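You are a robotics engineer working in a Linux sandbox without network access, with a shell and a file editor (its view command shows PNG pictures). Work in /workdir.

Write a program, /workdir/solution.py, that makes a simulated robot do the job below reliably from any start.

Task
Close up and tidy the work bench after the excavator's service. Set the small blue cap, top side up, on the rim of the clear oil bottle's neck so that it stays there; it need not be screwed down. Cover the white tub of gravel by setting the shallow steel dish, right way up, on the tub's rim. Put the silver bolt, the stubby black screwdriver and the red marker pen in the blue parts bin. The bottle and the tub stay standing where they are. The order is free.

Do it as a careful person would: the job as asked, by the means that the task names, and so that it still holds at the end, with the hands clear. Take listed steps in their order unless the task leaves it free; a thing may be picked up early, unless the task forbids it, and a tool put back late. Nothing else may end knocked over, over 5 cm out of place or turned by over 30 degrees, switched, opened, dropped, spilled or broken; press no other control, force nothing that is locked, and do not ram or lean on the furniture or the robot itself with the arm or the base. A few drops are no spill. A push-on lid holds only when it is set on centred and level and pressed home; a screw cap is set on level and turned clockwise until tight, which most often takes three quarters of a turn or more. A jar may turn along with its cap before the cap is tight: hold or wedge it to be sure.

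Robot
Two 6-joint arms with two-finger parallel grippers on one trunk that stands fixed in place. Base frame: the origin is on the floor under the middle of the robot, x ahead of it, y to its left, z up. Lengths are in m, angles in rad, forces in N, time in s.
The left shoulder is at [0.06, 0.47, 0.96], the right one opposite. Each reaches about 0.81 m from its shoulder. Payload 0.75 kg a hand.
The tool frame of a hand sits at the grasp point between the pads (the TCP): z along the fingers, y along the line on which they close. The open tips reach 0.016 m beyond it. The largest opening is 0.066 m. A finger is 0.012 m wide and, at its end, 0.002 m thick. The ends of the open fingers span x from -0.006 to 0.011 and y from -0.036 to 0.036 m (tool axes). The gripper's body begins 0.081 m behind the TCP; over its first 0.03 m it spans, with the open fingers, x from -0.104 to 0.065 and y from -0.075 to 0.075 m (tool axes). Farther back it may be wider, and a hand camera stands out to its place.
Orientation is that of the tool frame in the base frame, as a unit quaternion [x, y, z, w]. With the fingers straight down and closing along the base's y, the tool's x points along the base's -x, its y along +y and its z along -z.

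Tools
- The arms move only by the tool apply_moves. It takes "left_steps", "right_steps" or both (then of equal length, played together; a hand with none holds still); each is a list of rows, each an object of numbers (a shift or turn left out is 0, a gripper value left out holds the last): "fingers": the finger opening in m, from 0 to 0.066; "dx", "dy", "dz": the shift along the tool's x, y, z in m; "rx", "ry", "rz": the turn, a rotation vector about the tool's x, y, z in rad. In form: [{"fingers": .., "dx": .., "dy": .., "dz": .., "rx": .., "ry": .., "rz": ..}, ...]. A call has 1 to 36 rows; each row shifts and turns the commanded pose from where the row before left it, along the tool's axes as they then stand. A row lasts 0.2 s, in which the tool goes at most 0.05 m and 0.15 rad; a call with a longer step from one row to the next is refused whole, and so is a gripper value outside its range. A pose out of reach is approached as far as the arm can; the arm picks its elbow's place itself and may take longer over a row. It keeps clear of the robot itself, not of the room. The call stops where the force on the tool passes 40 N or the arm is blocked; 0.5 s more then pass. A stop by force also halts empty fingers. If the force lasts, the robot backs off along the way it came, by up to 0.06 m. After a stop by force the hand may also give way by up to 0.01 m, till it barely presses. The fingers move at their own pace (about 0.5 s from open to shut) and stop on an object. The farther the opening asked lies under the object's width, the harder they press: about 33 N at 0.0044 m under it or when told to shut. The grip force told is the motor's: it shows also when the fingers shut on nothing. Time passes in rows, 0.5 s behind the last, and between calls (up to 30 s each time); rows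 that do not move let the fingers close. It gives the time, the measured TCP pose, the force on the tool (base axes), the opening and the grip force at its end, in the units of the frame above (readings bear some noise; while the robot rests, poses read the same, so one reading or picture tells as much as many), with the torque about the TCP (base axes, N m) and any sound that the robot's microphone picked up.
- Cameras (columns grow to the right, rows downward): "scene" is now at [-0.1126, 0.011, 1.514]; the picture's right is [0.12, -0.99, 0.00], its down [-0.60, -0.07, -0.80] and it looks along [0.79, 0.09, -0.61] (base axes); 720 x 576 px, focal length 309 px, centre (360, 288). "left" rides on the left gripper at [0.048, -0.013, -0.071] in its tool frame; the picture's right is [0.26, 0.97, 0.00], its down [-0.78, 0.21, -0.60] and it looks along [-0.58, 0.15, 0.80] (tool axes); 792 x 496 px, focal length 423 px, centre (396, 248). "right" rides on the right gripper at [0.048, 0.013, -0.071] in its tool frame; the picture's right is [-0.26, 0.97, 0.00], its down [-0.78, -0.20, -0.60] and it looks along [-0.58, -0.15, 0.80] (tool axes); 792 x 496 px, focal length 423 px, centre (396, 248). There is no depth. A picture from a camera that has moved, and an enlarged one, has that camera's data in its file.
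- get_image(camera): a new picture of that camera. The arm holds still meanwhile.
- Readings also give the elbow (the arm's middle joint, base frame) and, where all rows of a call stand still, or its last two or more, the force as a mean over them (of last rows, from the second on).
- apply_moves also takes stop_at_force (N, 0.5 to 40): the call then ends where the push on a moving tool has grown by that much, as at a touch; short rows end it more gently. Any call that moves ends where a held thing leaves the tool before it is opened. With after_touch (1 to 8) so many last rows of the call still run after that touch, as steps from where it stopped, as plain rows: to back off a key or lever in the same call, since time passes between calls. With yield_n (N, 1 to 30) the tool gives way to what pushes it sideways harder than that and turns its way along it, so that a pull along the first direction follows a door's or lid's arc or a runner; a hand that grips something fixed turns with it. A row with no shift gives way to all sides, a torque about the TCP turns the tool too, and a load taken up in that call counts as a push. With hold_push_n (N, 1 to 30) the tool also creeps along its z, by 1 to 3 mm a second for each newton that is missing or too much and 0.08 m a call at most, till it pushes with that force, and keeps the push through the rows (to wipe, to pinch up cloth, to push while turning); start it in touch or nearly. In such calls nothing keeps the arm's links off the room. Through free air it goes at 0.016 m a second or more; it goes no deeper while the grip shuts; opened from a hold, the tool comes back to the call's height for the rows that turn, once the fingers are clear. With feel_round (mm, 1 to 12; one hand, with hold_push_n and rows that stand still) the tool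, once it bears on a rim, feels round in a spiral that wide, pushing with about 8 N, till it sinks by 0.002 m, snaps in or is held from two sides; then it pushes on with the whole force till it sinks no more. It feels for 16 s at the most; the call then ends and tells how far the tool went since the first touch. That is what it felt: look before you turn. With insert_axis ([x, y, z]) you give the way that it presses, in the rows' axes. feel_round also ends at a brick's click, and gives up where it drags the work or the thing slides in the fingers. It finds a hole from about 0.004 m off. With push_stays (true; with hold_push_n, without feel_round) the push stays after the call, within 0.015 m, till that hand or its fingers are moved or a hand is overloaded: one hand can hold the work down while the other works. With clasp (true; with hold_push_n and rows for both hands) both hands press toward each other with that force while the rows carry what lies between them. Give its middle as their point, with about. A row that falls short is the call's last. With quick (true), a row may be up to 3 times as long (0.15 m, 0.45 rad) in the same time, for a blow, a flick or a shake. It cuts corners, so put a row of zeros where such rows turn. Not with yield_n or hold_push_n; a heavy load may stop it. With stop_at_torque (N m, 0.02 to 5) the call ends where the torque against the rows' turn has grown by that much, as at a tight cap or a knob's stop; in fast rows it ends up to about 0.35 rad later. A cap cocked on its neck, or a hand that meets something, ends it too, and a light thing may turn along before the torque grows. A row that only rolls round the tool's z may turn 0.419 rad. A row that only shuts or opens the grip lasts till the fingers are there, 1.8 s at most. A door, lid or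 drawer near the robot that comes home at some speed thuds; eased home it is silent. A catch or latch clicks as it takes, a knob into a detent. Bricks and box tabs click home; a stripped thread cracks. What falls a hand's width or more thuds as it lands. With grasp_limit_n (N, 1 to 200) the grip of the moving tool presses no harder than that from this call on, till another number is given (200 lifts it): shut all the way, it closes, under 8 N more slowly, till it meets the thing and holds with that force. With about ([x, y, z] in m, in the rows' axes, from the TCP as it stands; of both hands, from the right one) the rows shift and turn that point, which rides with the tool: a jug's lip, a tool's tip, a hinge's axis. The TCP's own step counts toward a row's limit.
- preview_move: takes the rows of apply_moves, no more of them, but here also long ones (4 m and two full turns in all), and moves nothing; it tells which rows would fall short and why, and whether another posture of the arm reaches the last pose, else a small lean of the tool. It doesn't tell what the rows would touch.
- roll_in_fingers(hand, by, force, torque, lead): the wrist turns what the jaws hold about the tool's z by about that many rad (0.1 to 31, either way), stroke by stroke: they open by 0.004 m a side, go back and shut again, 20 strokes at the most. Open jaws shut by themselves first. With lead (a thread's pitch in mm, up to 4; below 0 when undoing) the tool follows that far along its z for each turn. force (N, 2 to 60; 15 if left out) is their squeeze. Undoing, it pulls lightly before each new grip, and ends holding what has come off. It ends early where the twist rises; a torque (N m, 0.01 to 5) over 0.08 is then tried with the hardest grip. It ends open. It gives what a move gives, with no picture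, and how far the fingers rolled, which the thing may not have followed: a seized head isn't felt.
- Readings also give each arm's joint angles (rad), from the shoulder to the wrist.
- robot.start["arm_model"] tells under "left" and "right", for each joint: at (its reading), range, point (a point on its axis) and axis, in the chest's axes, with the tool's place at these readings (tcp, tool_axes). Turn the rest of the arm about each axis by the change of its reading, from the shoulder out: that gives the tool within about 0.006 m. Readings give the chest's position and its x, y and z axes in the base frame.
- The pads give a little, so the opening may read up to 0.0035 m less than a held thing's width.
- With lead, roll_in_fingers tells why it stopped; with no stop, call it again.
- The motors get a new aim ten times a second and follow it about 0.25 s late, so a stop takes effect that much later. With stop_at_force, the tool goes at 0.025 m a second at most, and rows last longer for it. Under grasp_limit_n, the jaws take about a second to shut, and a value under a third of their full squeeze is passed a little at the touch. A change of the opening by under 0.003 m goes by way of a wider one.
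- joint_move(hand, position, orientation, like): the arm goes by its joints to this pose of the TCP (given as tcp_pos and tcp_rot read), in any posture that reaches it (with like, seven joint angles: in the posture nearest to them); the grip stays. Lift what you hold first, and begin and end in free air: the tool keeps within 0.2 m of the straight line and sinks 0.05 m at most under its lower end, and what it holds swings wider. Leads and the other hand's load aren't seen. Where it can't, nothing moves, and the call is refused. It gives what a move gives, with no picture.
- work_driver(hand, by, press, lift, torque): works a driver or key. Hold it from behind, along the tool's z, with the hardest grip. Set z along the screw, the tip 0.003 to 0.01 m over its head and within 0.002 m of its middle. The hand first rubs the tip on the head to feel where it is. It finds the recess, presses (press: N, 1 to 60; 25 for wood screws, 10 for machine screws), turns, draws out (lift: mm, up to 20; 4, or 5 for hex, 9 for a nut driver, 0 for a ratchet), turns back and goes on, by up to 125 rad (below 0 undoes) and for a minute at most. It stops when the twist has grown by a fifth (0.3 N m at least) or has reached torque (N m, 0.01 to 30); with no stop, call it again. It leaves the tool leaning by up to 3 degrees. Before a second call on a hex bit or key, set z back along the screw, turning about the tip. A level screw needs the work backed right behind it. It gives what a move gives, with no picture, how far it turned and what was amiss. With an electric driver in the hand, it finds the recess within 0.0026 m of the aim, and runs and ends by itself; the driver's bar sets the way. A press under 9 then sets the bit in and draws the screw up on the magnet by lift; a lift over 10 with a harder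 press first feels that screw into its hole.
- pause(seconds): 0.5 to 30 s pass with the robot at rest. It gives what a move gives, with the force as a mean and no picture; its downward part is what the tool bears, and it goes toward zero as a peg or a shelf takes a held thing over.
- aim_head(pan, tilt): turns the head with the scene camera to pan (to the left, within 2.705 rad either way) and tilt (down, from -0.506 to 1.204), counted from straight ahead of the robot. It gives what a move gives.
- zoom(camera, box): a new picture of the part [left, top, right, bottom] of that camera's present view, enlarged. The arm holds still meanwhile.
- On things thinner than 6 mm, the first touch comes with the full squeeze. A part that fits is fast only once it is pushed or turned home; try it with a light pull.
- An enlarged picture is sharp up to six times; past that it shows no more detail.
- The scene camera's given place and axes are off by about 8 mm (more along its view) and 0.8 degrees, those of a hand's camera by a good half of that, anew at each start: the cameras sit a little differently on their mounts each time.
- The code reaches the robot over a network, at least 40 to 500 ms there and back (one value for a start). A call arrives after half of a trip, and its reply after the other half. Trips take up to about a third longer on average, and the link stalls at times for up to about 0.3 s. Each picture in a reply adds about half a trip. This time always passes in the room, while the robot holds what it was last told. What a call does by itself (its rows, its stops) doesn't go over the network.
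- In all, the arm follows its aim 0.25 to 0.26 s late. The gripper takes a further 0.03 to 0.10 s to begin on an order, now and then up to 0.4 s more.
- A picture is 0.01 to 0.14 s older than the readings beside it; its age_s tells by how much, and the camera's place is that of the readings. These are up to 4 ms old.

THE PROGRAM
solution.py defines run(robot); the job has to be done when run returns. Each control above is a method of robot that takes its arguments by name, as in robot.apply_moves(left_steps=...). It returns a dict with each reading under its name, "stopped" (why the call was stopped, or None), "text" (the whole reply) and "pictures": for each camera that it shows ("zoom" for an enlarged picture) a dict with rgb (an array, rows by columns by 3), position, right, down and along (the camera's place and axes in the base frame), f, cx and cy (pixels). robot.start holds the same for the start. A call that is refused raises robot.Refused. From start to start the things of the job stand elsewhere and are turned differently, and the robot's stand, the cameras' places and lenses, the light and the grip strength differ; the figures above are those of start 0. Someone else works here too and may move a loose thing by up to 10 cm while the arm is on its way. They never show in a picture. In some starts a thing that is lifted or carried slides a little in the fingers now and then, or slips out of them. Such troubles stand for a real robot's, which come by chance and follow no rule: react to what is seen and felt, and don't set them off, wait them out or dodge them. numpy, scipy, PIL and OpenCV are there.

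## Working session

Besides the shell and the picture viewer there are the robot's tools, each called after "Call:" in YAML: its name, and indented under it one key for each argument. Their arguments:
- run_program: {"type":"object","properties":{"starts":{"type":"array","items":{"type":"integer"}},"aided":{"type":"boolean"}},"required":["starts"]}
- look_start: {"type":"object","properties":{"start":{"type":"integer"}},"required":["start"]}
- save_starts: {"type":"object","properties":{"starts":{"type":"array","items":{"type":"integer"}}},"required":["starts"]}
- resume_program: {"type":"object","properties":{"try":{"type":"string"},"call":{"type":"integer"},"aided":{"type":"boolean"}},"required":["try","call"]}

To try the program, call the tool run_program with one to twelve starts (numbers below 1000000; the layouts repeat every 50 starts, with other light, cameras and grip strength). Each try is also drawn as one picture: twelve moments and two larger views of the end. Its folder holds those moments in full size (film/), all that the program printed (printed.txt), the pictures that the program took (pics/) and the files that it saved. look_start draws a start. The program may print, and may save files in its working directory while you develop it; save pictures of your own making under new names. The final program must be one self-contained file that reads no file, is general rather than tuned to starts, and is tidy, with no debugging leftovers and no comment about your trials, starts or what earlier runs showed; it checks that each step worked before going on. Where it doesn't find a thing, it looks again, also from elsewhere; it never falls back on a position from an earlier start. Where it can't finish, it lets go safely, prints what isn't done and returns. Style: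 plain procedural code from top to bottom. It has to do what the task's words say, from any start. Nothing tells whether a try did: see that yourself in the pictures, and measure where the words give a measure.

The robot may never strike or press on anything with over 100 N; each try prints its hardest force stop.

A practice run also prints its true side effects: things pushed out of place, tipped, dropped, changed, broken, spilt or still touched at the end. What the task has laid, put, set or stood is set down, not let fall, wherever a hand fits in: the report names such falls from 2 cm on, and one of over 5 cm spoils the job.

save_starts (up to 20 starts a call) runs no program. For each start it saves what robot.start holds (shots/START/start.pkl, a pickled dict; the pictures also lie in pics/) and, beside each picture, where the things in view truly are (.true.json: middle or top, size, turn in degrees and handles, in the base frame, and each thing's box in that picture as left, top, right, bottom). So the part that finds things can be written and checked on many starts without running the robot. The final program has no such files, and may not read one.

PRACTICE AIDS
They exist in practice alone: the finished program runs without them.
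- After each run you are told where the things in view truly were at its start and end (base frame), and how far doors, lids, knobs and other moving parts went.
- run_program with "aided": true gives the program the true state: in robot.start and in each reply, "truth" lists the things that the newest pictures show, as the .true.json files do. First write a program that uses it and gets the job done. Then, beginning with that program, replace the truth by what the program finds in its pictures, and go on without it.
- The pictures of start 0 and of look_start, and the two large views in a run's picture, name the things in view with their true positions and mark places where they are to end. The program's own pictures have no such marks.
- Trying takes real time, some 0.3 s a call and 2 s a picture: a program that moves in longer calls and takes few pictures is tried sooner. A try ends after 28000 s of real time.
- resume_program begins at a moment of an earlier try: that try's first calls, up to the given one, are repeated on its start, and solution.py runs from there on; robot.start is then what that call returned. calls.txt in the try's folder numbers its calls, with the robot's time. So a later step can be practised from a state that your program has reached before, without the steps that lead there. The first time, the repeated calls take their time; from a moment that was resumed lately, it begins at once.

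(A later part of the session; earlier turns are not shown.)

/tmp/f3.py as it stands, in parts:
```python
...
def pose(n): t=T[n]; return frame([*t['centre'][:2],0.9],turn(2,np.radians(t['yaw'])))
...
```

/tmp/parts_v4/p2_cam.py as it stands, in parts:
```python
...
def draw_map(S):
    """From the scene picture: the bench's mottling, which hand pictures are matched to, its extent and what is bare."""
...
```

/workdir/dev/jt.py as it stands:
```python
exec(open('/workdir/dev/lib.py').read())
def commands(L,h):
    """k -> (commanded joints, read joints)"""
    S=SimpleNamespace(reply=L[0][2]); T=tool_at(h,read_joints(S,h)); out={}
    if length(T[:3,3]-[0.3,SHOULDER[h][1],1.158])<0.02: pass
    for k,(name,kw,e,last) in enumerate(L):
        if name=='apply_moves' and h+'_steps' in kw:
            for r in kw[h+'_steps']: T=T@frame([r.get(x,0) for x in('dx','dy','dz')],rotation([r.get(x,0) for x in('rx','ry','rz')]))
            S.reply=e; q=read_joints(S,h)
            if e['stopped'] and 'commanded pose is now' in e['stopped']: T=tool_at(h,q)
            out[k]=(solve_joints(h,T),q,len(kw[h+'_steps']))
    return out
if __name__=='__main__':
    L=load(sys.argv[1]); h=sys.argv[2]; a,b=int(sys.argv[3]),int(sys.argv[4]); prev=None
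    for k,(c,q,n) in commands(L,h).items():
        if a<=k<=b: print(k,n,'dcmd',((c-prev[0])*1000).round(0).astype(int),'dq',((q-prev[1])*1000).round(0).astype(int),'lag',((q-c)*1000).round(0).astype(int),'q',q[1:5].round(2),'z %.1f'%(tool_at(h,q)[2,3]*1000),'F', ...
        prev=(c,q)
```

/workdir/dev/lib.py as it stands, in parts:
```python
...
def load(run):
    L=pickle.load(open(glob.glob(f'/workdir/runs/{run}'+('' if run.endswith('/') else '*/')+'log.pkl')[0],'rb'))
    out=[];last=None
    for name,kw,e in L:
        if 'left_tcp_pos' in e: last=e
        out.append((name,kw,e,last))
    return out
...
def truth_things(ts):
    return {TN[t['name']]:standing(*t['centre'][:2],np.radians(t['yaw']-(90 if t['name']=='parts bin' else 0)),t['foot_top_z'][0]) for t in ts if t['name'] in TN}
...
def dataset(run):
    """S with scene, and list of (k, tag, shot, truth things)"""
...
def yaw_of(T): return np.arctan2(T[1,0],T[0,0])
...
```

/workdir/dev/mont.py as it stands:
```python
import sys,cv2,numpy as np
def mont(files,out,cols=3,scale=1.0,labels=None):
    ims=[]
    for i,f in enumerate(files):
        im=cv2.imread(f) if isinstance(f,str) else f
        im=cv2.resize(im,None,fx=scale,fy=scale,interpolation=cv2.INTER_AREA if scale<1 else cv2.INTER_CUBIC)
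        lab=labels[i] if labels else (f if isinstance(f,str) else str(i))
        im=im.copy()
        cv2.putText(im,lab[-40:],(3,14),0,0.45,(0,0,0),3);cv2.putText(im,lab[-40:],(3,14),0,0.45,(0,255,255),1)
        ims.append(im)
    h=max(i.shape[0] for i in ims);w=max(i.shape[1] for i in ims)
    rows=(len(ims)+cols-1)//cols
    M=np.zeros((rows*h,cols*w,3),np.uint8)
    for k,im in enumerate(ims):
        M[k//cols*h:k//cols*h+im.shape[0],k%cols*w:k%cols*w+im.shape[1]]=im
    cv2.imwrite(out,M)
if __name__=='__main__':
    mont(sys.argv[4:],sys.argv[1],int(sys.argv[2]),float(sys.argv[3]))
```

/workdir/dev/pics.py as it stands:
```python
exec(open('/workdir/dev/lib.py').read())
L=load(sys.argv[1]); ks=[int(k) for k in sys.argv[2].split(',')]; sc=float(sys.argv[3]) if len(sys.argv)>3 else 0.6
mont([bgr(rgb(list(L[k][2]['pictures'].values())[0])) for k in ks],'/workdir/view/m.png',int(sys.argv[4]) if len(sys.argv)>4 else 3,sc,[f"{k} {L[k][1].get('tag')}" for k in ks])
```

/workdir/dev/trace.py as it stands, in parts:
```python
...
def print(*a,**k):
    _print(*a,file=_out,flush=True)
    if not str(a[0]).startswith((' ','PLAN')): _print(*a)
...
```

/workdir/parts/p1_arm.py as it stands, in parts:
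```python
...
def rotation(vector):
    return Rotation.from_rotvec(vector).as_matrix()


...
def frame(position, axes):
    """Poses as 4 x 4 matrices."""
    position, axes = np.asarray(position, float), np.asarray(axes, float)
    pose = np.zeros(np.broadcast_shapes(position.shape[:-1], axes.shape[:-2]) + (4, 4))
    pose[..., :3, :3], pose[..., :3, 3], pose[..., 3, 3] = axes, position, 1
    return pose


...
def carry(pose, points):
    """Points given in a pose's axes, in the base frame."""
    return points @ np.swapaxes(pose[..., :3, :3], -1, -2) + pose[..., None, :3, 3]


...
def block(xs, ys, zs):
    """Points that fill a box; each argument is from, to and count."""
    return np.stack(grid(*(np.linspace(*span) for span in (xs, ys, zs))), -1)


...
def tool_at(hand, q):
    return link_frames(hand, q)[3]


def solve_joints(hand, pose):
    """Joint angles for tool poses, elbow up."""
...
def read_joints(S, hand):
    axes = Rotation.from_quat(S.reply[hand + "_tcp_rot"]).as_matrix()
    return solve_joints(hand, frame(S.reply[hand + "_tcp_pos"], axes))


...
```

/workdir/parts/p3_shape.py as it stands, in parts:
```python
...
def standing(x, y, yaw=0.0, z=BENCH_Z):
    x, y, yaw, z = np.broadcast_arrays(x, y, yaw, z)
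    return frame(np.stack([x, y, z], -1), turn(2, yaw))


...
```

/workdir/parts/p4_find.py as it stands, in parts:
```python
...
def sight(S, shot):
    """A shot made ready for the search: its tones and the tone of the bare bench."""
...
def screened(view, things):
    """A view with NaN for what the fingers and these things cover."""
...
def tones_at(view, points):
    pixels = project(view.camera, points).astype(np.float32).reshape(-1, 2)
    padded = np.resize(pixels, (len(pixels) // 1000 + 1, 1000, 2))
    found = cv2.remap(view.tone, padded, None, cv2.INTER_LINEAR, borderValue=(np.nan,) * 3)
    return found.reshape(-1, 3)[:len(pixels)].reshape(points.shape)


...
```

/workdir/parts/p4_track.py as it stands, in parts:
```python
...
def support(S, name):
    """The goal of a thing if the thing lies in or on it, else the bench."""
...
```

```bash
cd /workdir && python3 dev/jt.py 018_start32/ left 190 212; python3 - <<'E'
exec(open('/workdir/dev/lib.py').read())
L=load('018_start32/')
for k in (193,194,195,208,209): print(k, L[k][2]['left_joint angles'])
for a in L[0][2]['arm_model']['left']['joints'] if isinstance(L[0][2]['arm_model']['left'],dict) and 'joints' in L[0][2]['arm_model']['left'] else [L[0][2]['arm_model']['left']]: print(a)
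E
```

```text
193 3 dcmd [0 0 0 0 0 0] dq [ 2 -4  4  0  4  0] lag [ 4 14  0 -6 -4 -4] q [-0.3   1.44 -0.05  2.03] z 1189.4 F [4.3, 0.1, 1.2]
194 26 dcmd [3089 -379   13 -174 1003 2924] dq [538 -58  11 -24 162 521] lag [-2548   335    -1   144  -845 -2406] q [-0.36  1.45 -0.07  2.19] z 1201.8 F [10.2, 5.0, 9.6]
195 21 dcmd [-5863   455   210  1626  -193 -4472] dq [17 -3  3 -1  4 19] lag [ 3332  -124  -208 -1482  -648  2084] q [-0.36  1.45 -0.07  2.19] z 1201.9 F [9.4, 4.6, 9.0]
196 20 dcmd [ 170  467  289  103  -93 -146] dq [25 -5  7 -5  0 20] lag [ 3187  -596  -491 -1590  -555  2251] q [-0.37  1.46 -0.07  2.19] z 1201.3 F [9.7, 4.6, 9.4]
197 20 dcmd [ 374  539  176  257  142 -246] dq [18 -6  7  0  0 20] lag [ 2832 -1141  -660 -1847  -697  2517] q [-0.37  1.47 -0.07  2.19] z 1200.7 F [9.7, 5.2, 9.2]
198 6 dcmd [ 354  188  -43   79  212 -276] dq [  -2 -268   12    2    2   -5] lag [ 2476 -1597  -605 -1923  -907  2789] q [-0.64  1.48 -0.07  2.19] z 1238.0 F [1.6, 3.3, -4.4]
199 5 dcmd [-217  -80 -476  979 -469 1234] dq [-614  339  -51   35 -171 -587] lag [ 2080 -1178  -181 -2867  -609   968] q [-0.3   1.43 -0.04  2.02] z 1192.8 F [-10.1, 1.0, -10.6]
208 22 dcmd [  531   185   394 -4871   125   852] dq [517 -72  13 -82 169 437] lag [ 2065 -1435  -562  1922  -564   554] q [-0.37  1.44 -0.12  2.19] z 1207.9 F [9.9, 4.1, 10.0]
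209 17 dcmd [ 565  -89 -248  510 -514 -160] dq [25 -8  7 -6 -1 22] lag [ 1525 -1354  -308  1407   -51   736] q [-0.38  1.45 -0.13  2.19] z 1207.9 F [9.9, 3.4, 8.7]
210 16 dcmd [ 213 -159 -444  270 -242 -354] dq [11 -4  5 -1  1 11] lag [ 1323 -1199   140  1136   191  1100] q [-0.39  1.45 -0.13  2.19] z 1207.5 F [9.3, 4.7, 9.5]
211 16 dcmd [  -6   70 -868  265   52 -462] dq [20 -6  6 -5  2 15] lag [ 1349 -1275  1015   866   142  1578] q [-0.39  1.46 -0.13  2.19] z 1207.1 F [10.0, 4.3, 9.4]
212 7 dcmd [-107  -45 -248  157  141 -163] dq [  41 -288   29  -18   -3   26] lag [ 1497 -1518  1291   691    -2  1768] q [-0.68  1.49 -0.15  2.19] z 1241.3 F [3.3, 4.2, 10.6]
193 [-0.033, -0.298, 0.0, 1.44, 0.044, 2.026, -0.061]
194 [-0.571, -0.356, 0.0, 1.452, 0.068, 2.189, -0.583]
195 [-0.588, -0.36, 0.0, 1.454, 0.07, 2.192, -0.602]
208 [-0.531, -0.372, 0.0, 1.442, 0.119, 2.19, -0.487]
209 [-0.557, -0.379, 0.0, 1.449, 0.126, 2.192, -0.508]
{'at': [0.00192, -0.33615, 0.0, 1.58476, -0.0014, 1.89962, 0.00192], 'range': [[-3.05433, 3.05433], [-1.81514, 1.22173], [0.0, 0.0], [0.03491, 3.10669], [-3.05433, 3.05433], [-1.8326, 2.19911], [-3.05433, 3.05433]], 'point': [[0.06, 0.47, -0.0481], [0.06, 0.47, 0.0], [0.06, 0.47, 0.0], [0.0173, 0.4701, 0.3029], [0.207, 0.4697, 0.3662], [0.3019, 0.4695, 0.3978], [0.3011, 0.4697, 0.2931]], 'axis': [[0.0, 0.0, -1.0], [0.0019, 1.0, 0.0], [0.0, 0.0, 0.0], [0.0019, 1.0, 0.0], [-0.9486, 0.0018, -0.3165], [0.0014, 1.0, 0.0013], [0.0067, -0.0013, 1.0]], 'slides': [False, False, False, False, False, False, False], 'tcp': [0.3006, 0.4698, 0.1981], 'tool_axes': [[-1.0, -0.0013, 0.0059], [-0.0013, 1.0, 0.0013], [-0.0059, 0.0013, -1.0]]}
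```

```bash
cd /workdir && python3 - <<'E'
import glob,pickle,numpy as np
np.set_printoptions(suppress=True,linewidth=200,precision=3)
C={}
for f in sorted(glob.glob('runs/01[3-8]*/cal.pkl')):
    c=pickle.load(open(f,'rb'))
    if len(c)==42: C[f.split('start')[1].split('/')[0]]=c
A=np.array(list(C.values())); print(len(A))
O=np.r_[A[:,6:12],A[:,24:30]]
print(O.mean(0),O.std(0),O.min(0),O.max(0),sep='\n')
print(C['32'][6:12])
E
grep -n "" runs/018_start36/trace.txt | sed -n '/PLAN.* bolt/,/PLAN.* dish/p' | cut -c1-200 | head -60
```

```text
37
[-0.001 -0.001 -0.001  0.007 -0.001 -0.007]
[0.013 0.004 0.006 0.041 0.028 0.034]
[-0.035 -0.007 -0.018 -0.091 -0.081 -0.087]
[0.025 0.012 0.012 0.097 0.073 0.108]
[-0.01  -0.005  0.006  0.036 -0.02  -0.049]
59:PLAN 150 bolt left bin 2.4 [-0.02 -0.56 -0.27 -0.24 -0.    0.04  0.02  1.17 -0.39 -0.07  0.    0.  ] T[bolt 0.511 0.101 0.909 yaw -52 tilt 0 @150]
60:   154 expect bolt left sc 0.72 sh 1.00 there err [ 1.9 -2.4 -2.5] yaw 1 tilt 0/0
61:   155 aim [ 0.5 -0.8] above 41.5
62:   161 lower left -5.0 T[bolt 0.511 0.101 0.909 yaw -52 tilt 0 @161] 
63:   162 aim [ 0.4 -0.5] above 1.5
64:   163 expect bolt left sc 0.69 sh 1.00 there err [ 2.2 -2.5 -2.5] yaw 1 tilt 0/0
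65:   165 lower left 0.6 T[bolt 0.511 0.101 0.909 yaw -52 tilt 0 @165] 
66:   167 held bolt err [ 1.8 -1.6 -2.1] yaw 1 tilt 3/4 gap 0.0084
67:   167 placing [ 0.041  0.025  1.17  -0.391 -0.071  0.003] fall 6
68:   170 held bolt err [ 1.4 -1.5 -1. ] yaw 0 tilt 35/31 gap 0.0083
69:   171 expect bin None sc 0.82 sh 0.91 there err [ 1.9 -1.5  0.5] yaw 0 tilt 0/0
70:   171 aim [0.6 1.1] above 138.7
71:   173 expect bin None sc 0.79 sh 0.79 there err [ 1.9 -1.5  0.5] yaw 0 tilt 0/0
72:   173 aim [1.5 0.1] above 51.1
73:   177 lower left 16.5 T[bolt 0.686 0.338 0.943 yaw 66 tilt 21 @177] T[bin 0.639 0.315 0.962 yaw 89 tilt 0 @177]
74:   180 aim [-0.6  1. ] above 24.4
75:   182 lower left 24.6 T[bolt 0.679 0.340 0.942 yaw 67 tilt 19 @182] T[bin 0.639 0.315 0.962 yaw 89 tilt 0 @182]
76:   184 miss 14
77:   184 let go T[bolt 0.668 0.338 0.935 yaw 44 tilt 79 @184] T[bin 0.643 0.316 0.962 yaw 89 tilt 0 @184]
78:   188 expect bin left sc 0.89 sh 0.34 there err [-0.4 -1.3  0.5] yaw -1 tilt 0/0
79:   188 find marker 1 left err [ 1.3 -3.7 -1. ] yaw 0 tilt 0/36 0.77/0.76/0.1* | 0.67/0.68/0.1* | 0.59/0.89/0.1
80:   188 find screwdriver 1 left err [ 4.8 -3.9 -4.1] yaw 7 tilt 2/65 0.82/0.80/0.0* | 0.66/0.87/0.0* | 0.53/0.76/0.1*
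81:   188 find bolt 1 left NOT FOUND T[bolt 0.668 0.338 0.935 yaw 44 tilt 79 @188] 0.47/0.93/0.0 | 0.46/0.92/0.0 | 0.45/1.00/0.0
82:   197 find bolt 1 None NOT FOUND T[bolt 0.668 0.338 0.935 yaw 44 tilt 79 @197] 0.48/1.00/0.0 | 0.41/1.00/0.5 | 0.41/1.00/0.5
83:   197 find bolt 0  NOT FOUND T[bolt 0.668 0.338 0.935 yaw 44 tilt 79 @197] 
84:   197 survey ['marker', 'screwdriver'] missing ['bolt'] cpu 92 MB 480 t 351.6
85:   199 expect bin left sc 0.84 sh 0.61 there err [-1.8 -0.9  0.5] yaw -1 tilt 0/0
86:   199 find marker 1 left err [ 0.9 -2.6 -1. ] yaw 0 tilt 0/36 0.77/0.83/0.1* | 0.76/0.82/0.1* | 0.71/0.77/0.1*
87:   199 find screwdriver 1 left err [ 5.4 -3.5 -4.3] yaw 8 tilt 1/65 0.80/0.80/0.0* | 0.80/0.80/0.0* | 0.74/0.75/0.0*
88:   199 find bolt 1 left NOT FOUND T[bolt 0.668 0.338 0.935 yaw 44 tilt 79 @199] 0.55/0.82/0.3 | 0.51/1.00/0.4 | 0.50/0.99/0.4
89:   224 find bolt 10 left NOT FOUND T[bolt 0.668 0.338 0.935 yaw 44 tilt 79 @224] 0.55/0.69/0.7 | 0.52/0.69/0.5 | 0.50/0.72/0.8
90:Left for later: the bolt is nowhere to be seen.
91:   232 find bolt 1 None NOT FOUND T[bolt 0.668 0.338 0.935 yaw 44 tilt 79 @232] 0.48/1.00/0.0 | 0.42/1.00/0.6 | 0.41/1.00/0.5
92:   232 find bolt 0  NOT FOUND T[bolt 0.668 0.338 0.935 yaw 44 tilt 79 @232] 
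93:   232 survey ['marker', 'screwdriver'] missing ['bolt'] cpu 123 MB 480 t 433.7
94:PLAN 232 dish left tub 3.0 [ 0.61 -0.46  0.77  0.85  0.    0.    0.   -0.29  0.    0.    0.    0.  ] T[dish 0.670 0.060 0.921 yaw -90 tilt 0 @232]
```

```bash
cd /workdir && python3 dev/pics.py 018_start36/ 188,199 0.9 2; python3 dev/jt.py 018_start36/ left 172 185; grep -E "placing|PLAN|let go" runs/018_start36/trace.txt | cut -c1-200| head -12
```

```text
172 7 dcmd [  0 146   0   0  -1   0] dq [ -3 148 -12   7   8  -4] lag [ -2   5 -12   5  10  -3] q [0.68 0.93 0.4  1.06] z 981.6 F [1.7, -0.2, 4.7]
174 3 dcmd [ 0 56  0  0  0  0] dq [-1 41  2  0 -6  1] lag [ -3 -10  -9   6   4  -2] q [0.72 0.93 0.4  1.05] z 955.3 F [-13.6, 3.4, 6.6]
175 3 dcmd [ 0 10  0  0  0  0] dq [ 0  2 -4 -1  1  1] lag [ -2 -17 -13   5   5  -1] q [0.72 0.93 0.4  1.05] z 955.2 F [-17.1, 5.5, 7.1]
176 3 dcmd [ 0 10  0  0  0  0] dq [ -1   8 -12   3   1   3] lag [ -3 -19 -25   8   6   2] q [0.73 0.92 0.4  1.05] z 955.0 F [-11.9, 3.7, 9.4]
177 3 dcmd [ 0 10  0  0  0  0] dq [ 0  1 -1  2 -1 -1] lag [ -3 -27 -26  10   5   1] q [0.73 0.92 0.4  1.05] z 955.0 F [-22.8, 7.3, 9.8]
178 2 dcmd [ 0  0  0 -2 31  0] dq [ 0  2 -7 -2 19 -3] lag [ -3 -25 -33  11  -7  -2] q [0.73 0.91 0.4  1.07] z 954.8 F [-9.3, 3.1, 13.0]
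179 2 dcmd [ 0  0  0 -6 15  0] dq [ 0 -2  2 -1  4 -1] lag [ -3 -28 -31  15 -18  -3] q [0.73 0.91 0.4  1.07] z 955.2 F [21.3, -6.8, 20.2]
180 2 dcmd [ 0  0  0 -5  9  0] dq [ 0 -2  2  0 12  2] lag [ -4 -30 -29  20 -15  -1] q [0.73 0.91 0.4  1.09] z 955.0 F [-1.6, 1.1, 15.3]
181 3 dcmd [ 0  9  1  0 -1  0] dq [ 0  1 -3 -2  7  2] lag [ -4 -38 -33  18  -8   1] q [0.73 0.91 0.4  1.09] z 954.6 F [-2.3, -0.8, 18.0]
182 3 dcmd [ 0  9  1  0 -1  0] dq [ 0 -2  5  1 -6 -2] lag [ -4 -48 -29  20 -13  -1] q [0.73 0.91 0.4  1.09] z 954.2 F [19.2, -6.6, 27.3]
183 3 dcmd [0 0 0 0 0 0] dq [  0  12  -3 -12  16   2] lag [ -4 -37 -32   8   4   1] q [0.74 0.91 0.39 1.1 ] z 946.1 F [-8.1, 1.3, 17.8]
184 6 dcmd [   1 -137   -9   -1    5    2] dq [  1 -48   4  -9  18   6] lag [ -3  52 -20  -1  17   5] q [0.69 0.92 0.38 1.12] z 972.4 F [22.6, -8.3, 0.3]
185 5 dcmd [   0 -127   -1    0    1    1] dq [   2 -130    0   -2   -1    2] lag [ -2  49 -18  -2  14   6] q [0.56 0.92 0.38 1.12] z 1052.4 F [16.6, -5.4, 1.2]
PLAN 41 marker left bin 4.8 [-0.49  0.49 -0.32 -0.57  0.01  0.03 -0.    2.23 -0.22 -0.04  0.    0.  ] T[marker 0.569 0.519 0.909 yaw 171 tilt 0 @41]
    46 let go T[marker 0.556 0.583 0.909 yaw 155 tilt 18 @46] T[bin 0.639 0.315 0.962 yaw 89 tilt 0 @46]
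PLAN 55 marker left bin 5.0 [-0.09  0.82 -0.08 -0.12  0.    0.    0.    2.15 -0.22  0.02  0.01  0.  ] T[marker 0.556 0.583 0.909 yaw 155 tilt 18 @55]
    71 placing [ 0.001  0.004  2.2   -0.224  0.041  0.005] fall 7
    87 let go T[marker 0.637 0.323 0.914 yaw 125 tilt 36 @87] T[bin 0.639 0.315 0.962 yaw 89 tilt 0 @87]
PLAN 101 screwdriver left bin 2.8 [ 0.15  0.49 -0.31  0.27 -0.02  0.04  0.01 -1.99  0.39  0.08  0.01  0.  ] T[screwdriver 0.427 0.151 0.916 yaw -118 tilt 0 @101]
   120 placing [ 0.039  0.005 -2.006  0.402  0.076  0.01 ] fall 9
   136 let go T[screwdriver 0.674 0.325 0.925 yaw -118 tilt 24 @136] T[bin 0.639 0.315 0.962 yaw 89 tilt 0 @136]
PLAN 150 bolt left bin 2.4 [-0.02 -0.56 -0.27 -0.24 -0.    0.04  0.02  1.17 -0.39 -0.07  0.    0.  ] T[bolt 0.511 0.101 0.909 yaw -52 tilt 0 @150]
   167 placing [ 0.041  0.025  1.17  -0.391 -0.071  0.003] fall 6
   184 let go T[bolt 0.668 0.338 0.935 yaw 44 tilt 79 @184] T[bin 0.643 0.316 0.962 yaw 89 tilt 0 @184]
PLAN 232 dish left tub 3.0 [ 0.61 -0.46  0.77  0.85  0.    0.    0.   -0.29  0.    0.    0.    0.  ] T[dish 0.670 0.060 0.921 yaw -90 tilt 0 @232]
```

View /workdir/view/m.png

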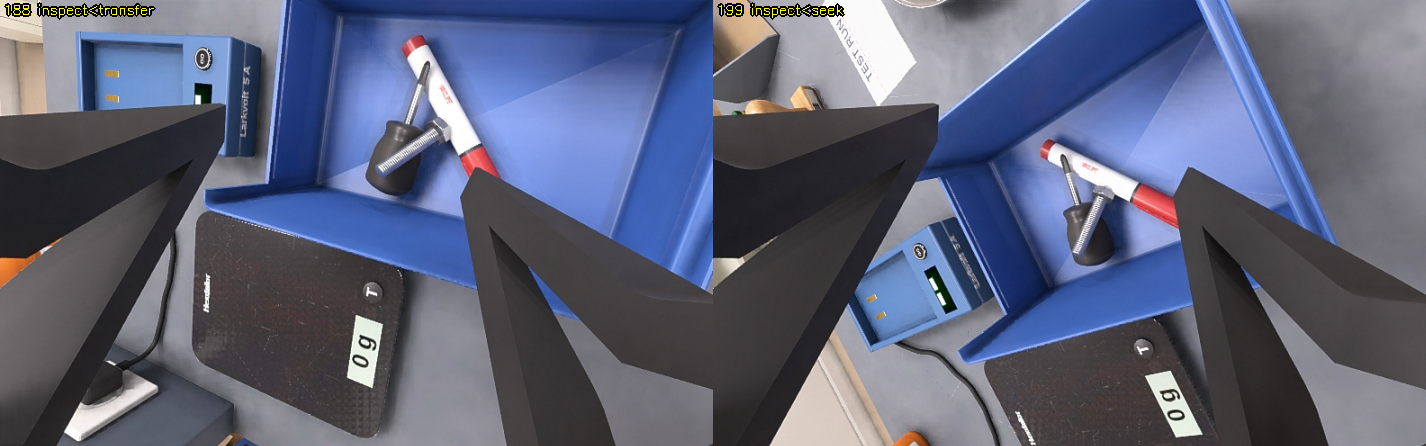

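```bash
cd /workdir && grep -n "" runs/018_start36/trace.txt | sed -n '44,59p' | cut -c1-200; python3 - <<'E'
exec(open('/workdir/dev/lib.py').read())
st=pickle.load(open('/workdir/runs/018_start36/states.pkl','rb')); print(list(st))
S=SimpleNamespace(**pickle.loads(st[150]))
for n,p in S.things.items(): print(n,p[:3,3].round(3),round(np.degrees(yaw_of(p))),support(S,n))
E
```

```text
44:   120 held screwdriver err [-0.4 -4.1 -1.5] yaw -0 tilt 3/1 gap 0.033
45:   120 placing [ 0.039  0.005 -2.006  0.402  0.076  0.01 ] fall 9
46:   122 held screwdriver err [-0.1 -4.8 -0.5] yaw 2 tilt 36/36 gap 0.033
47:   123 expect bin None sc 0.82 sh 0.92 there err [ 0.9 -1.8  0.5] yaw -0 tilt 0/0
48:   123 aim [0.8 0.8] above 137.6
49:   125 expect bin None sc 0.79 sh 0.79 there err [ 0.9 -1.7  0.5] yaw 0 tilt 0/0
50:   126 aim [1.2 0.1] above 46.9
51:   129 lower left 0.4 T[screwdriver 0.673 0.324 0.937 yaw -117 tilt 24 @129] T[bin 0.639 0.315 0.962 yaw 89 tilt 0 @129]
52:   129 aim [-0.4  0.4] above 8.4
53:   134 lower left 2.4 T[screwdriver 0.673 0.325 0.931 yaw -118 tilt 24 @134] T[bin 0.639 0.315 0.962 yaw 89 tilt 0 @134]
54:   136 let go T[screwdriver 0.674 0.325 0.925 yaw -118 tilt 24 @136] T[bin 0.639 0.315 0.962 yaw 89 tilt 0 @136]
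55:   141 expect bin left sc 0.90 sh 0.34 there err [-0.9 -1.1  0.5] yaw -0 tilt 0/0
56:   141 find marker 1 left err [ 1.5 -2.9 -1. ] yaw -1 tilt 0/39 0.80/0.73/0.0* | 0.65/0.72/0.1* | 0.66/0.70/0.1*
57:   141 find screwdriver 1 left err [ 1.5 -3.3 -3.9] yaw 3 tilt 2/24 0.85/0.78/0.0* | 0.85/0.78/0.0* | 0.44/1.00/0.0
58:   150 survey ['marker', 'screwdriver'] missing [] cpu 75 MB 480 t 273.1
59:PLAN 150 bolt left bin 2.4 [-0.02 -0.56 -0.27 -0.24 -0.    0.04  0.02  1.17 -0.39 -0.07  0.    0.  ] T[bolt 0.511 0.101 0.909 yaw -52 tilt 0 @150]
[41, 55, 101, 150, 197, 232, 282, 354, 389, 424]
bin [0.643 0.314 0.9  ] -1 bench
tub [ 0.488 -0.082  0.9  ] 0 bench
bottle [ 0.512 -0.218  0.9  ] 0 bench
dish [0.671 0.058 0.9  ] 0 bench
bolt [0.512 0.098 0.9  ] -52 bench
cap [ 0.591 -0.402  0.9  ] 0 bench
marker [0.643 0.307 0.904] -55 bin
screwdriver [0.606 0.306 0.905] 65 bin
```

```bash
cd /workdir && cat dev/lib.py | head -70; python3 - <<'E'
exec(open('/workdir/dev/lib.py').read())
import glob
for d in sorted(glob.glob('/workdir/runs/01[3-8]*/')):
    run=d.split('/')[-2]+'/'
    try: L=load(run)
    except Exception as e: continue
    out=[]; T={}
    for k,e in enumerate(L):
        T.update(truth_things(e[2].get('truth') or []))
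        if 'state' in e[1]:
            th=pickle.loads(e[1]['state'])['things']
            if 'bin' in th and 'bin' in T:
                if th['bin'][:3,0]@T['bin'][:3,0]<0: out.append((k,e[1]['tag']))
    if out: print(run,out[:6])
E
```

```text
import sys,pickle,glob,json,os,re
sys.path.insert(0,'/workdir/dev')
from mont import mont
src=''.join(open(f).read() for f in sorted(glob.glob('/workdir/parts/p*.py')))
exec(compile(src,'parts','exec'),globals())
np.set_printoptions(suppress=True,linewidth=200,precision=4)
def load(run):
    L=pickle.load(open(glob.glob(f'/workdir/runs/{run}'+('' if run.endswith('/') else '*/')+'log.pkl')[0],'rb'))
    out=[];last=None
    for name,kw,e in L:
        if 'left_tcp_pos' in e: last=e
        out.append((name,kw,e,last))
    return out
def rgb(p): return p['rgb'] if p['rgb'].ndim==3 else cv2.imdecode(p['rgb'],1)
class Replay:
    def __init__(s,entries): s.e=list(entries)
    start=None
    def _next(s,**kw):
        e=s.e.pop(0)[2]
        return dict(e,pictures={c:dict(p,rgb=rgb(p)) for c,p in e['pictures'].items()})
    zoom=get_image=_next
def start_of(L):
    e=L[0][2]
    if e['pictures'].get('left') is None: e['pictures']=load('007')[0][2]['pictures']
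    for p in e['pictures'].values(): p['rgb']=rgb(p)
    return e
def shot_at(S,L,k):
    S.robot=Replay([L[k]]); S.robot.start=start_of(L); S.reply=L[k][3]
    return hand_shot(S,L[k][1]['camera'])
def scene_at(S,L,k):
    S.robot=Replay(L[k:k+8]); return scene_shot(S)
def bgr(a): return np.ascontiguousarray(np.clip(a,0,255).astype('u1')[...,::-1])
TN={'lid':'cap','bottle of hydraulic oil':'bottle','steel parts dish':'dish','tub of model gravel':'tub','marker pen':'marker','parts bin':'bin','stubby screwdriver':'screwdriver','bolt':'bolt'}
def truth_things(ts):
    return {TN[t['name']]:standing(*t['centre'][:2],np.radians(t['yaw']-(90 if t['name']=='parts bin' else 0)),t['foot_top_z'][0]) for t in ts if t['name'] in TN}
def layout(n):
    ts=[]
    for f in glob.glob(f'/workdir/shots/{n}/pics/*.true.json'): ts+=json.load(open(f))['things']
    return truth_things(ts)
def plot_layout(things,extra=None,sc=600):
    im=np.full((int(.65*sc),int(1.3*sc),3),255,'u1')
    px=lambda p:np.int32(np.c_[(0.68-p[:,1])*sc,(0.88-p[:,0])*sc])
    for h in HANDS:
        for r in (0.5,0.587,0.7): cv2.polylines(im,[px(heading(np.linspace(-1.6,1.6,60))*r+SHOULDER[h])],False,(220,220,220))
    for n,T in things.items():
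        X,Y=np.meshgrid(np.arange(im.shape[1]),np.arange(im.shape[0]))
        P=np.stack([0.88-Y/sc,0.68-X/sc,0*X+T[2,3]+0.001],-1)
        im[np.min([beside(pr,T,P[...,:2]) for pr in PRISMS[n]],0)<=0.0005]=dict(bin=(200,0,0),marker=(0,0,255),screwdriver=(0,0,0),bolt=(0,150,0),cap=(255,100,0),dish=(150,150,150),tub=(200,220,200),bottle=(0,160,255))[n]
        if n=='bin': cv2.polylines(im,[px(carry(T,np.array([[.113,-.07,0],[.113,.07,0]])))],False,(255,200,100),5)
    return im
def dataset(run):
    """S with scene, and list of (k, tag, shot, truth things)"""
    d=glob.glob(f'/workdir/runs/{run}'+('' if run.endswith('/') else '*/')+'log.pkl')[0][:-8]; L=load(run)
    S=SimpleNamespace(calibration=pickle.load(open(d+('/cal2.pkl' if run=='007' else '/cal.pkl'),'rb')),ties=[],fingertips=[],things={})
    k0=[i for i,e in enumerate(L) if e[0]=='zoom'][0]
    S.scene=scene_at(S,L,k0); out=[]; T={}
    for k,e in enumerate(L):
        T.update(truth_things(e[2].get('truth') or []))
        if k==k0+7: out.append((k,'scene',S.scene,dict(T)))
        if e[0]=='get_image': out.append((k,e[1].get('tag') or 'cal',shot_at(S,L,k),dict(T)))
    return S,out
RUNS=['009_start%d/'%n for n in range(4,16)]
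def crop(S,shot,pts,size=200,pad=1.3):
    px=project(true_camera(S,shot),pts); c=(px.min(0)+px.max(0))/2; r=max(np.ptp(px,axis=0).max()*pad/2,20); s=size/2/r
    M=np.array([[s,0,size/2-c[0]*s],[0,s,size/2-c[1]*s]])
    return cv2.warpAffine(bgr(shot.rgb),M,(size,size),flags=cv2.INTER_CUBIC),M
def overlay(S,shot,name,pose,size=300,pad=1.4,pts=None,view=None):
    pts=carry(pose,surface_points(name) if pts is None else pts)
    im,M=crop(S,shot,pts,size,pad); cam=true_camera(S,shot); view=view or sight(S,shot)
    points,normals,offsets,prof=edge_profiles(view,name,pose,2*STEP[name])
```

```bash
cd /workdir && cat > dev/fliptest.py <<'E'
exec(open('/workdir/dev/lib.py').read())
def counts(view,pose):
    ends=[pose,pose@standing(0,0,np.pi,0)]
    wall = block((0.114, 0.114, 1), (-0.055, 0.055, 12), (0.03, 0.115, 12))
    blues = np.array([tones_at(view, carry(end, wall))[:, 1] for end in ends])
    return np.sum(blues[:, np.isfinite(blues).all(0)] < 0.17 + (0.17 if view.bench is None else view.bench[1]), 1)
for d in sorted(glob.glob('/workdir/runs/01[78]*/')):
    run=d.split('/')[-2]+'/'
    S,out=dataset(run); draw_map(S); res=[]
    for k,tag,shot,T in out:
        if tag=='scene' or tag.startswith('inspect'):
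            v=screened(sight(S,shot),{}); c=counts(v,T['bin'])
            if tag=='scene' or c.sum(): res.append('%s%d:%d/%d%s'%(tag[0],k,*c,'!!' if c[1]>c[0]+3 else ''))
    print(run,*res,flush=True)
E
python3 dev/fliptest.py
```

```text
017_start13/ s11:33/0 i107:72/0 i151:50/0 i194:35/0 i332:8/0
017_start2/ s11:33/0 i139:25/0 i191:17/0 i239:17/0
017_start23/ s12:9/0 i79:58/0 i123:38/0 i168:57/0
017_start27/ s11:73/0 i78:72/0 i126:74/0 i171:14/0
017_start29/ s11:40/0 i131:10/0
017_start30/ s11:14/0 i81:29/0 i125:44/0 i171:56/2 i260:18/0
017_start31/ s12:72/0 i62:60/0 i122:35/0 i169:59/0 i216:66/0
017_start32/ s11:61/0 i122:41/0 i171:38/0
017_start33/ s11:23/0 i78:37/1 i126:19/0 i178:29/0
017_start34/ s12:19/0 i80:31/0 i123:42/0 i164:47/0
018_start13/ s11:39/0 i79:27/0 i125:80/1 i188:82/0
018_start15/ s11:48/0 i77:11/0 i163:35/0 i208:66/0
018_start29/ s11:40/0 i121:25/0
018_start32/ s11:61/0 i82:70/0 i132:16/0 i183:47/0
018_start33/ s11:23/0 i77:54/54 i124:33/1 i206:42/23
018_start35/ s11:71/0 i80:42/0 i130:42/0 i179:50/0
018_start36/ s11:31/0 i91:24/0 i141:12/0 i188:20/0 i199:26/0 i356:30/0 i392:15/0
018_start37/ s11:55/0 i80:44/0 i134:53/0 i180:56/0
018_start38/ s12:42/0 i82:25/0 i133:6/0 i182:30/5
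018_start39/ s11:68/0 i77:59/0 i122:68/0 i184:66/0
```

```bash
cd /workdir && python3 - <<'E'
exec(open('/workdir/dev/lib.py').read())
L=load('018_start32/')
for k in (194,208,287,288):
    if 'left_steps' not in L[k][1]: continue
    S=SimpleNamespace(reply=L[k-1][3]); T=tool_at('left',read_joints(S,'left')); print(k,read_joints(S,'left').round(2))
    for i,r in enumerate(L[k][1]['left_steps']):
        T=T@frame([r.get(x,0) for x in('dx','dy','dz')],rotation([r.get(x,0) for x in('rx','ry','rz')]))
        if i%4==1: print('  ',i,solve_joints('left',T).round(2),T[:3,3].round(3))
print(L[194][2]['text'])
E
```

```text
194 [ 0.03 -0.3   1.44 -0.05  2.03  0.06]
   1 [ 0.22 -0.32  1.45 -0.06  2.08  0.23] [0.277 0.508 1.191]
   5 [ 0.61 -0.37  1.46 -0.07  2.22  0.61] [0.214 0.565 1.204]
   9 [ 1.09 -0.44  1.46 -0.09  2.38  1.07] [0.132 0.582 1.221]
   13 [ 1.7  -0.52  1.46 -0.13  2.58  1.65] [0.064 0.54  1.242]
   17 [ 2.28 -0.6   1.46 -0.18  2.77  2.18] [0.062 0.487 1.261]
   21 [ 2.77 -0.67  1.46 -0.22  2.93  2.63] [0.096 0.466 1.276]
   25 [ 3.12 -0.71  1.46 -0.2   3.03  2.99] [0.125 0.473 1.286]
208 [ 0.01 -0.3   1.43 -0.04  2.02  0.05]
   1 [ 0.2  -0.34  1.45 -0.07  2.09  0.2 ] [0.272 0.5   1.198]
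   5 [ 0.64 -0.41  1.45 -0.14  2.24  0.57] [0.207 0.552 1.215]
   9 [ 1.2  -0.49  1.44 -0.23  2.43  1.05] [0.126 0.559 1.235]
   13 [ 1.93 -0.6   1.44 -0.34  2.67  1.67] [0.079 0.506 1.259]
   17 [ 2.59 -0.7   1.44 -0.44  2.88  2.24] [0.107 0.466 1.276]
   21 [ 3.06 -0.77  1.44 -0.38  3.03  2.76] [0.148 0.47  1.284]
287 [ 0.   -0.29  1.43 -0.04  2.02  0.04]
   1 [-0.08 -0.19  1.4  -0.09  1.82  0.17] [0.363 0.43  1.174]
   5 [-0.24  0.04  1.33 -0.2   1.4   0.44] [0.477 0.33  1.135]
   9 [-0.42  0.3   1.25 -0.33  0.93  0.75] [0.559 0.192 1.086]
   13 [-0.57  0.52  1.18 -0.43  0.54  1.  ] [0.59  0.08  1.038]
288 [-0.56  0.51  1.19 -0.42  0.56  1.  ]
   1 [-0.56  0.58  1.18 -0.43  0.56  1.  ] [0.593 0.081 0.994]
time: 329.2
left_tcp_pos: [0.2257, 0.563, 1.2018]
left_tcp_rot: [0.023, 0.997, -0.063, -0.043]
left_ft_force: [10.2, 5.0, 9.6]
left_ft_torque: [0.31, -0.34, 0.07]
left_finger_gap: 0.0393
left_gripper_force: 0.2
left_joint angles: [-0.571, -0.356, 0.0, 1.452, 0.068, 2.189, -0.583]
left_elbow: [0.0188, 0.4451, 1.2613]
left hand out of reach, approached as far as the arm can: row 6 (row 6: joint 5 at its end (1 is at the shoulder); short by 0.011 m and 0.017 rad)
right_tcp_pos: [0.2947, -0.4718, 1.1903]
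right_tcp_rot: [0.001, 1.0, 0.003, -0.001]
right_ft_force: [0.2, 0.3, 0.2]
right_ft_torque: [0.02, -0.02, -0.03]
right_finger_gap: 0.0659
right_gripper_force: 0.0
right_joint angles: [-0.014, -0.318, 0.0, 1.452, 0.007, 2.007, -0.009]
right_elbow: [0.0237, -0.4682, 1.2611]
left joints allow a turn about the tool's z of: [2.443, -3.491]
chest position: [0.0001, -0.0001, 0.96]
chest axes: [[1.0, 0.0, 0.0], [0.0, 1.0, 0.0], [0.0, 0.0, 1.0]]
head pan, tilt: [0.002, 0.77]
```

```bash
cd /workdir && for s in 33 38; do sed -n '/PLAN.* dish left tub/,/on rim dish/p' runs/018_start$s/trace.txt | cut -c1-170; done; sed -n '/PLAN.* cap/,/on rim cap/p' runs/018_start39/trace.txt | cut -c1-170
```

```text
PLAN 216 dish left tub 14.3 [ 0.18  0.23  0.83 -0.3   0.    0.    0.   -0.82  0.    0.    0.    0.  ] T[dish 0.620 0.060 0.921 yaw -90 tilt 0 @216]
PLAN 216 dish left tub 14.3 [ 0.18  0.23  0.83 -0.3   0.    0.    0.   -0.82  0.    0.    0.    0.  ] T[dish 0.620 0.060 0.921 yaw -90 tilt 0 @216]
   220 expect dish left sc 0.68 sh 0.79 there err [3.2 0.2 0. ] yaw 0 tilt 0/0
   221 aim [1.4 0.3] above 34.8
   226 lower left -2.6 T[dish 0.620 0.060 0.921 yaw -90 tilt 0 @226] 
   228 aim [0.3 0.2] above 1.9
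   229 expect dish left sc 0.69 sh 0.71 there err [3.2 0.2 0. ] yaw 0 tilt 0/0
   231 lower left -1.3 T[dish 0.620 0.060 0.921 yaw -90 tilt 0 @231] 
   234 load dish True sc 0.63 sh 0.44 err [10.5 -2.1 -4.4] yaw 0 tilt 5/6 gap 0.0035 [-39.1  55.3  43.6]
   238 load dish False sc 0.57 sh 0.44 err [ 7.1 -6.  -3.6] yaw 0 tilt 4/5 gap 0.0035 [-39.1  55.3  43.6]
   239 expect tub None sc 0.77 sh 0.52 there err [ 4.4 -0.4 -0.5] yaw 0 tilt 0/0
   !! call 240 stopped in row 2 (left hand): the force on the tool passed its limit at 40 N (the readings are from after the stop); the commanded pose is now the measured
   240 aim [ 0.4 -0.5] above 41.7
   !! call 242 stopped in row 4 (left hand): the force on the tool passed its limit at 40 N (the readings are from after the stop); the commanded pose is now the measured
   243 lower left -1.3 T[dish 0.535 -0.092 1.016 yaw -142 tilt 3 @243] T[tub 0.540 -0.100 0.943 yaw -90 tilt 0 @243]
   243 aim [-0.8  0. ] above 6.7
   248 lower left 13.4 T[dish 0.538 -0.094 0.998 yaw -141 tilt 2 @248] T[tub 0.540 -0.100 0.942 yaw -90 tilt 0 @248]
   250 let go T[dish 0.538 -0.095 0.996 yaw -141 tilt 0 @250] T[tub 0.540 -0.100 0.943 yaw -90 tilt 0 @250]
   255 on rim dish err [4.  0.5 0.5] yaw 0 tilt 1/0 True T[dish 0.538 -0.095 0.996 yaw -141 tilt 0 @255] T[tub 0.540 -0.100 0.943 yaw -90 tilt 0 @255]
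PLAN 191 dish left tub 5.6 [ 0.16  0.3   0.81 -0.85  0.    0.    0.   -0.81  0.    0.    0.    0.  ] T[dish 0.670 0.110 0.921 yaw -90 tilt 0 @191]
   195 expect dish left sc 0.65 sh 0.73 there err [-1.2 -6.2  0. ] yaw 0 tilt 0/0
   197 aim [0.9 0.3] above 33.4
   202 lower left 0.5 T[dish 0.670 0.110 0.921 yaw -90 tilt 0 @202] 
   203 aim [0.4 0.3] above 6.8
   204 expect dish left sc 0.62 sh 0.66 there err [-0.7 -5.5  0. ] yaw 0 tilt 0/0
   207 lower left -4.7 T[dish 0.670 0.110 0.921 yaw -90 tilt 0 @207] 
   210 load dish True sc 0.68 sh 0.37 err [ 5.  -7.5 -2.1] yaw 0 tilt 7/7 gap 0.0041 [-31.9  58.7  37.2]
   213 load dish True sc 0.65 sh 0.37 err [ 0.6 -8.7 -0.6] yaw 0 tilt 4/5 gap 0.0041 [-31.3  56.9  36.1]
   214 expect tub None sc 0.79 sh 0.52 there err [-2.2 -5.5 -0.5] yaw 0 tilt 0/0
   214 aim [-0.5 -1.6] above 38.2
   218 lower left -0.1 T[dish 0.493 -0.115 1.014 yaw -148 tilt 3 @218] T[tub 0.497 -0.117 0.943 yaw -102 tilt 0 @218]
   223 aim [ 0.1 -0. ] above -2.7
   227 lower left 17.5 T[dish 0.492 -0.114 0.996 yaw -147 tilt 0 @227] T[tub 0.497 -0.117 0.942 yaw -102 tilt 0 @227]
   229 let go T[dish 0.492 -0.114 0.996 yaw -147 tilt 0 @229] T[tub 0.497 -0.117 0.943 yaw -102 tilt 0 @229]
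   !! call 230 stopped in row 3 (left hand): the force on the tool passed its limit at 40 N (the readings are from after the stop); the commanded pose is now the measured
   234 on rim dish err [-3.  -5.  -0.2] yaw 0 tilt 1/0 True T[dish 0.492 -0.114 0.996 yaw -147 tilt 0 @234] T[tub 0.497 -0.117 0.943 yaw -102 tilt 0 @234]
PLAN 240 cap right bottle 0.5 [ 0.51 -0.5  -0.37 -0.93  0.    0.    0.   -1.36  0.    0.    0.    0.  ] T[cap 0.540 -0.400 0.908 yaw -90 tilt 0 @240]
   244 expect cap right sc 0.81 sh 1.00 there err [-1.2 -1.9  0. ] yaw 0 tilt 0/0
   245 aim [-1.1 -0.8] above 35.0
   248 lower left 0.6 T[cap 0.540 -0.400 0.908 yaw -90 tilt 0 @248] 
   249 aim [0.5 0.4] above 6.8
   250 expect cap right sc 0.81 sh 1.00 there err [-1.1 -1.6  0. ] yaw 0 tilt 0/0
   254 lower left -2.0 T[cap 0.540 -0.400 0.908 yaw -90 tilt 0 @254] 
   257 load cap True sc 0.76 sh 1.00 err [-1.4 -2.   0.7] yaw 0 tilt 1/0 gap 0.0318 [ 4.8 -0.1 16.6]
   260 load cap True sc 0.72 sh 1.00 err [-3.  -2.   1.2] yaw 0 tilt 7/6 gap 0.0318 [ 4.9  0.1 15.5]
   261 expect bottle None sc 0.75 sh 1.00 there err [-0.9 -1.7  0. ] yaw 0 tilt 0/0
   261 aim [-0.5 -0.9] above 39.4
   265 lower left 0.5 T[cap 0.436 -0.350 1.103 yaw -166 tilt 2 @265] T[bottle 0.441 -0.349 0.994 yaw -110 tilt 0 @265]
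   267 aim [ 0.6 -1. ] above 8.4
   268 load cap True sc 0.74 sh 1.00 err [-2.8 -1.1  1.3] yaw 0 tilt 2/3 gap 0.0318 [ 5.2 -0.  15.8]
   268 neck sc 0.87 sh 0.60 [-1.1 -0.2  0.9]
   270 lower left -2.7 T[cap 0.440 -0.351 1.097 yaw -166 tilt 2 @270] T[bottle 0.441 -0.349 0.994 yaw -110 tilt 0 @270]
   275 aim [0.8 0.3] above 1.1
   276 load cap True sc 0.76 sh 1.00 err [-2.  -1.5  1.5] yaw 0 tilt 1/2 gap 0.0318 [ 5.2 -0.  15.8]
   276 neck sc 0.88 sh 0.57 [-0.8 -0.2  1.1]
   276 lower left -2.6 T[cap 0.440 -0.349 1.097 yaw -166 tilt 2 @276] T[bottle 0.441 -0.349 0.994 yaw -110 tilt 0 @276]
   281 aim [0.5 0.4] above 1.3
   284 lower left 5.9 T[cap 0.440 -0.348 1.096 yaw -166 tilt 2 @284] T[bottle 0.441 -0.349 0.994 yaw -110 tilt 0 @284]
   285 load cap True sc 0.76 sh 1.00 err [-1.9 -1.4  0.6] yaw 0 tilt 1/2 gap 0.0318 [ 5.2 -0.  15.8]
   285 neck sc 0.88 sh 0.53 [-0.3 -0.2  1. ]
   292 lower left 0.6 T[cap 0.438 -0.349 1.100 yaw -166 tilt 2 @292] T[bottle 0.441 -0.349 0.994 yaw -110 tilt 0 @292]
   294 aim [-0.3  0.1] above 3.2
   295 load cap True sc 0.74 sh 1.00 err [-2.2 -1.6  1.3] yaw 0 tilt 1/2 gap 0.0318 [ 5.2 -0.  15.8]
   295 neck sc 0.89 sh 0.56 [-1.1 -0.4  1.3]
   295 lower left -1.0 T[cap 0.438 -0.350 1.099 yaw -166 tilt 2 @295] T[bottle 0.441 -0.349 0.994 yaw -110 tilt 0 @295]
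   295 aim [ 0.4 -0.1] above 3.0
   298 lower left 5.1 T[cap 0.440 -0.349 1.095 yaw -166 tilt 2 @298] T[bottle 0.441 -0.349 0.994 yaw -110 tilt 0 @298]
   299 load cap True sc 0.75 sh 1.00 err [-2.4 -1.7  1.4] yaw 0 tilt 1/2 gap 0.0318 [ 5.2 -0.  15.8]
   299 neck sc 0.89 sh 0.51 [-0.1 -0.1  0.6]
   307 lower left -0.5 T[cap 0.438 -0.349 1.099 yaw -166 tilt 2 @307] T[bottle 0.441 -0.349 0.994 yaw -110 tilt 0 @307]
   312 aim [1.7 0.1] above 3.1
   313 load cap True sc 0.75 sh 1.00 err [-2.4 -1.4  0.7] yaw 0 tilt 2/3 gap 0.0318 [ 5.2 -0.  15.8]
   313 neck sc 0.85 sh 0.63 [-0.9 -0.1  1. ]
   313 lower left -1.3 T[cap 0.442 -0.349 1.099 yaw -166 tilt 3 @313] T[bottle 0.441 -0.349 0.994 yaw -110 tilt 0 @313]
   318 aim [1.9 0.6] above 2.7
   321 lower left 6.4 T[cap 0.443 -0.348 1.097 yaw -166 tilt 2 @321] T[bottle 0.441 -0.349 0.994 yaw -110 tilt 0 @321]
Trying again: the cap does not come to rest where it should.
   332 expect tub None sc 0.86 sh 0.26 hidden err [-0.7 -1.2 -0.5] yaw 0 tilt 0/0
   332 survey ['marker', 'screwdriver', 'bolt', 'dish'] missing ['cap'] cpu 144 MB 440 t 516.5
   333 load cap True sc 0.77 sh 1.00 err [-1.6 -0.8  1.2] yaw 0 tilt 19/20 gap 0.0318 [ 4.6 -0.1 16.7]
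   335 load cap True sc 0.73 sh 1.00 err [-2.4 -1.3  1.6] yaw 0 tilt 7/6 gap 0.0321 [ 4.9  0.1 15.3]
   336 expect bottle None sc 0.75 sh 1.00 there err [-0.8 -1.7  0. ] yaw 0 tilt 0/0
   336 aim [-1.3 -0.3] above 43.1
   340 lower left -0.2 T[cap 0.436 -0.351 1.102 yaw -166 tilt 2 @340] T[bottle 0.441 -0.349 0.994 yaw -110 tilt 0 @340]
   342 aim [0.8 0.1] above 7.2
   343 load cap True sc 0.75 sh 1.00 err [-2.5 -1.4  1.1] yaw 0 tilt 1/2 gap 0.032 [ 5.2  0.  15.6]
   343 neck sc 0.87 sh 0.60 [-1.6  0.1  0.7]
   344 lower left 0.3 T[cap 0.439 -0.351 1.100 yaw -166 tilt 2 @344] T[bottle 0.441 -0.349 0.994 yaw -110 tilt 0 @344]
   347 aim [ 0.4 -0. ] above 2.2
   348 load cap True sc 0.76 sh 1.00 err [-2.3 -2.2  1.5] yaw 0 tilt 1/2 gap 0.032 [ 5.2  0.  15.6]
   348 neck sc 0.88 sh 0.58 [-1.3  0.1  0.8]
   348 lower left -1.3 T[cap 0.440 -0.349 1.098 yaw -166 tilt 2 @348] T[bottle 0.441 -0.349 0.994 yaw -110 tilt 0 @348]
   353 aim [ 1.8 -0.3] above 2.8
   356 lower left 0.4 T[cap 0.444 -0.348 1.090 yaw -166 tilt 1 @356] T[bottle 0.442 -0.349 0.994 yaw -110 tilt 1 @356]
   358 let go T[cap 0.441 -0.349 1.086 yaw -168 tilt 0 @358] T[bottle 0.441 -0.349 0.994 yaw -110 tilt 0 @358]
   361 on rim cap err [-0.3 -1.6 -0.3] yaw 0 tilt 1/0 True T[cap 0.441 -0.349 1.086 yaw -168 tilt 0 @361] T[bottle 0.441 -0.349 0.994 yaw -110 tilt 0 @361]
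```

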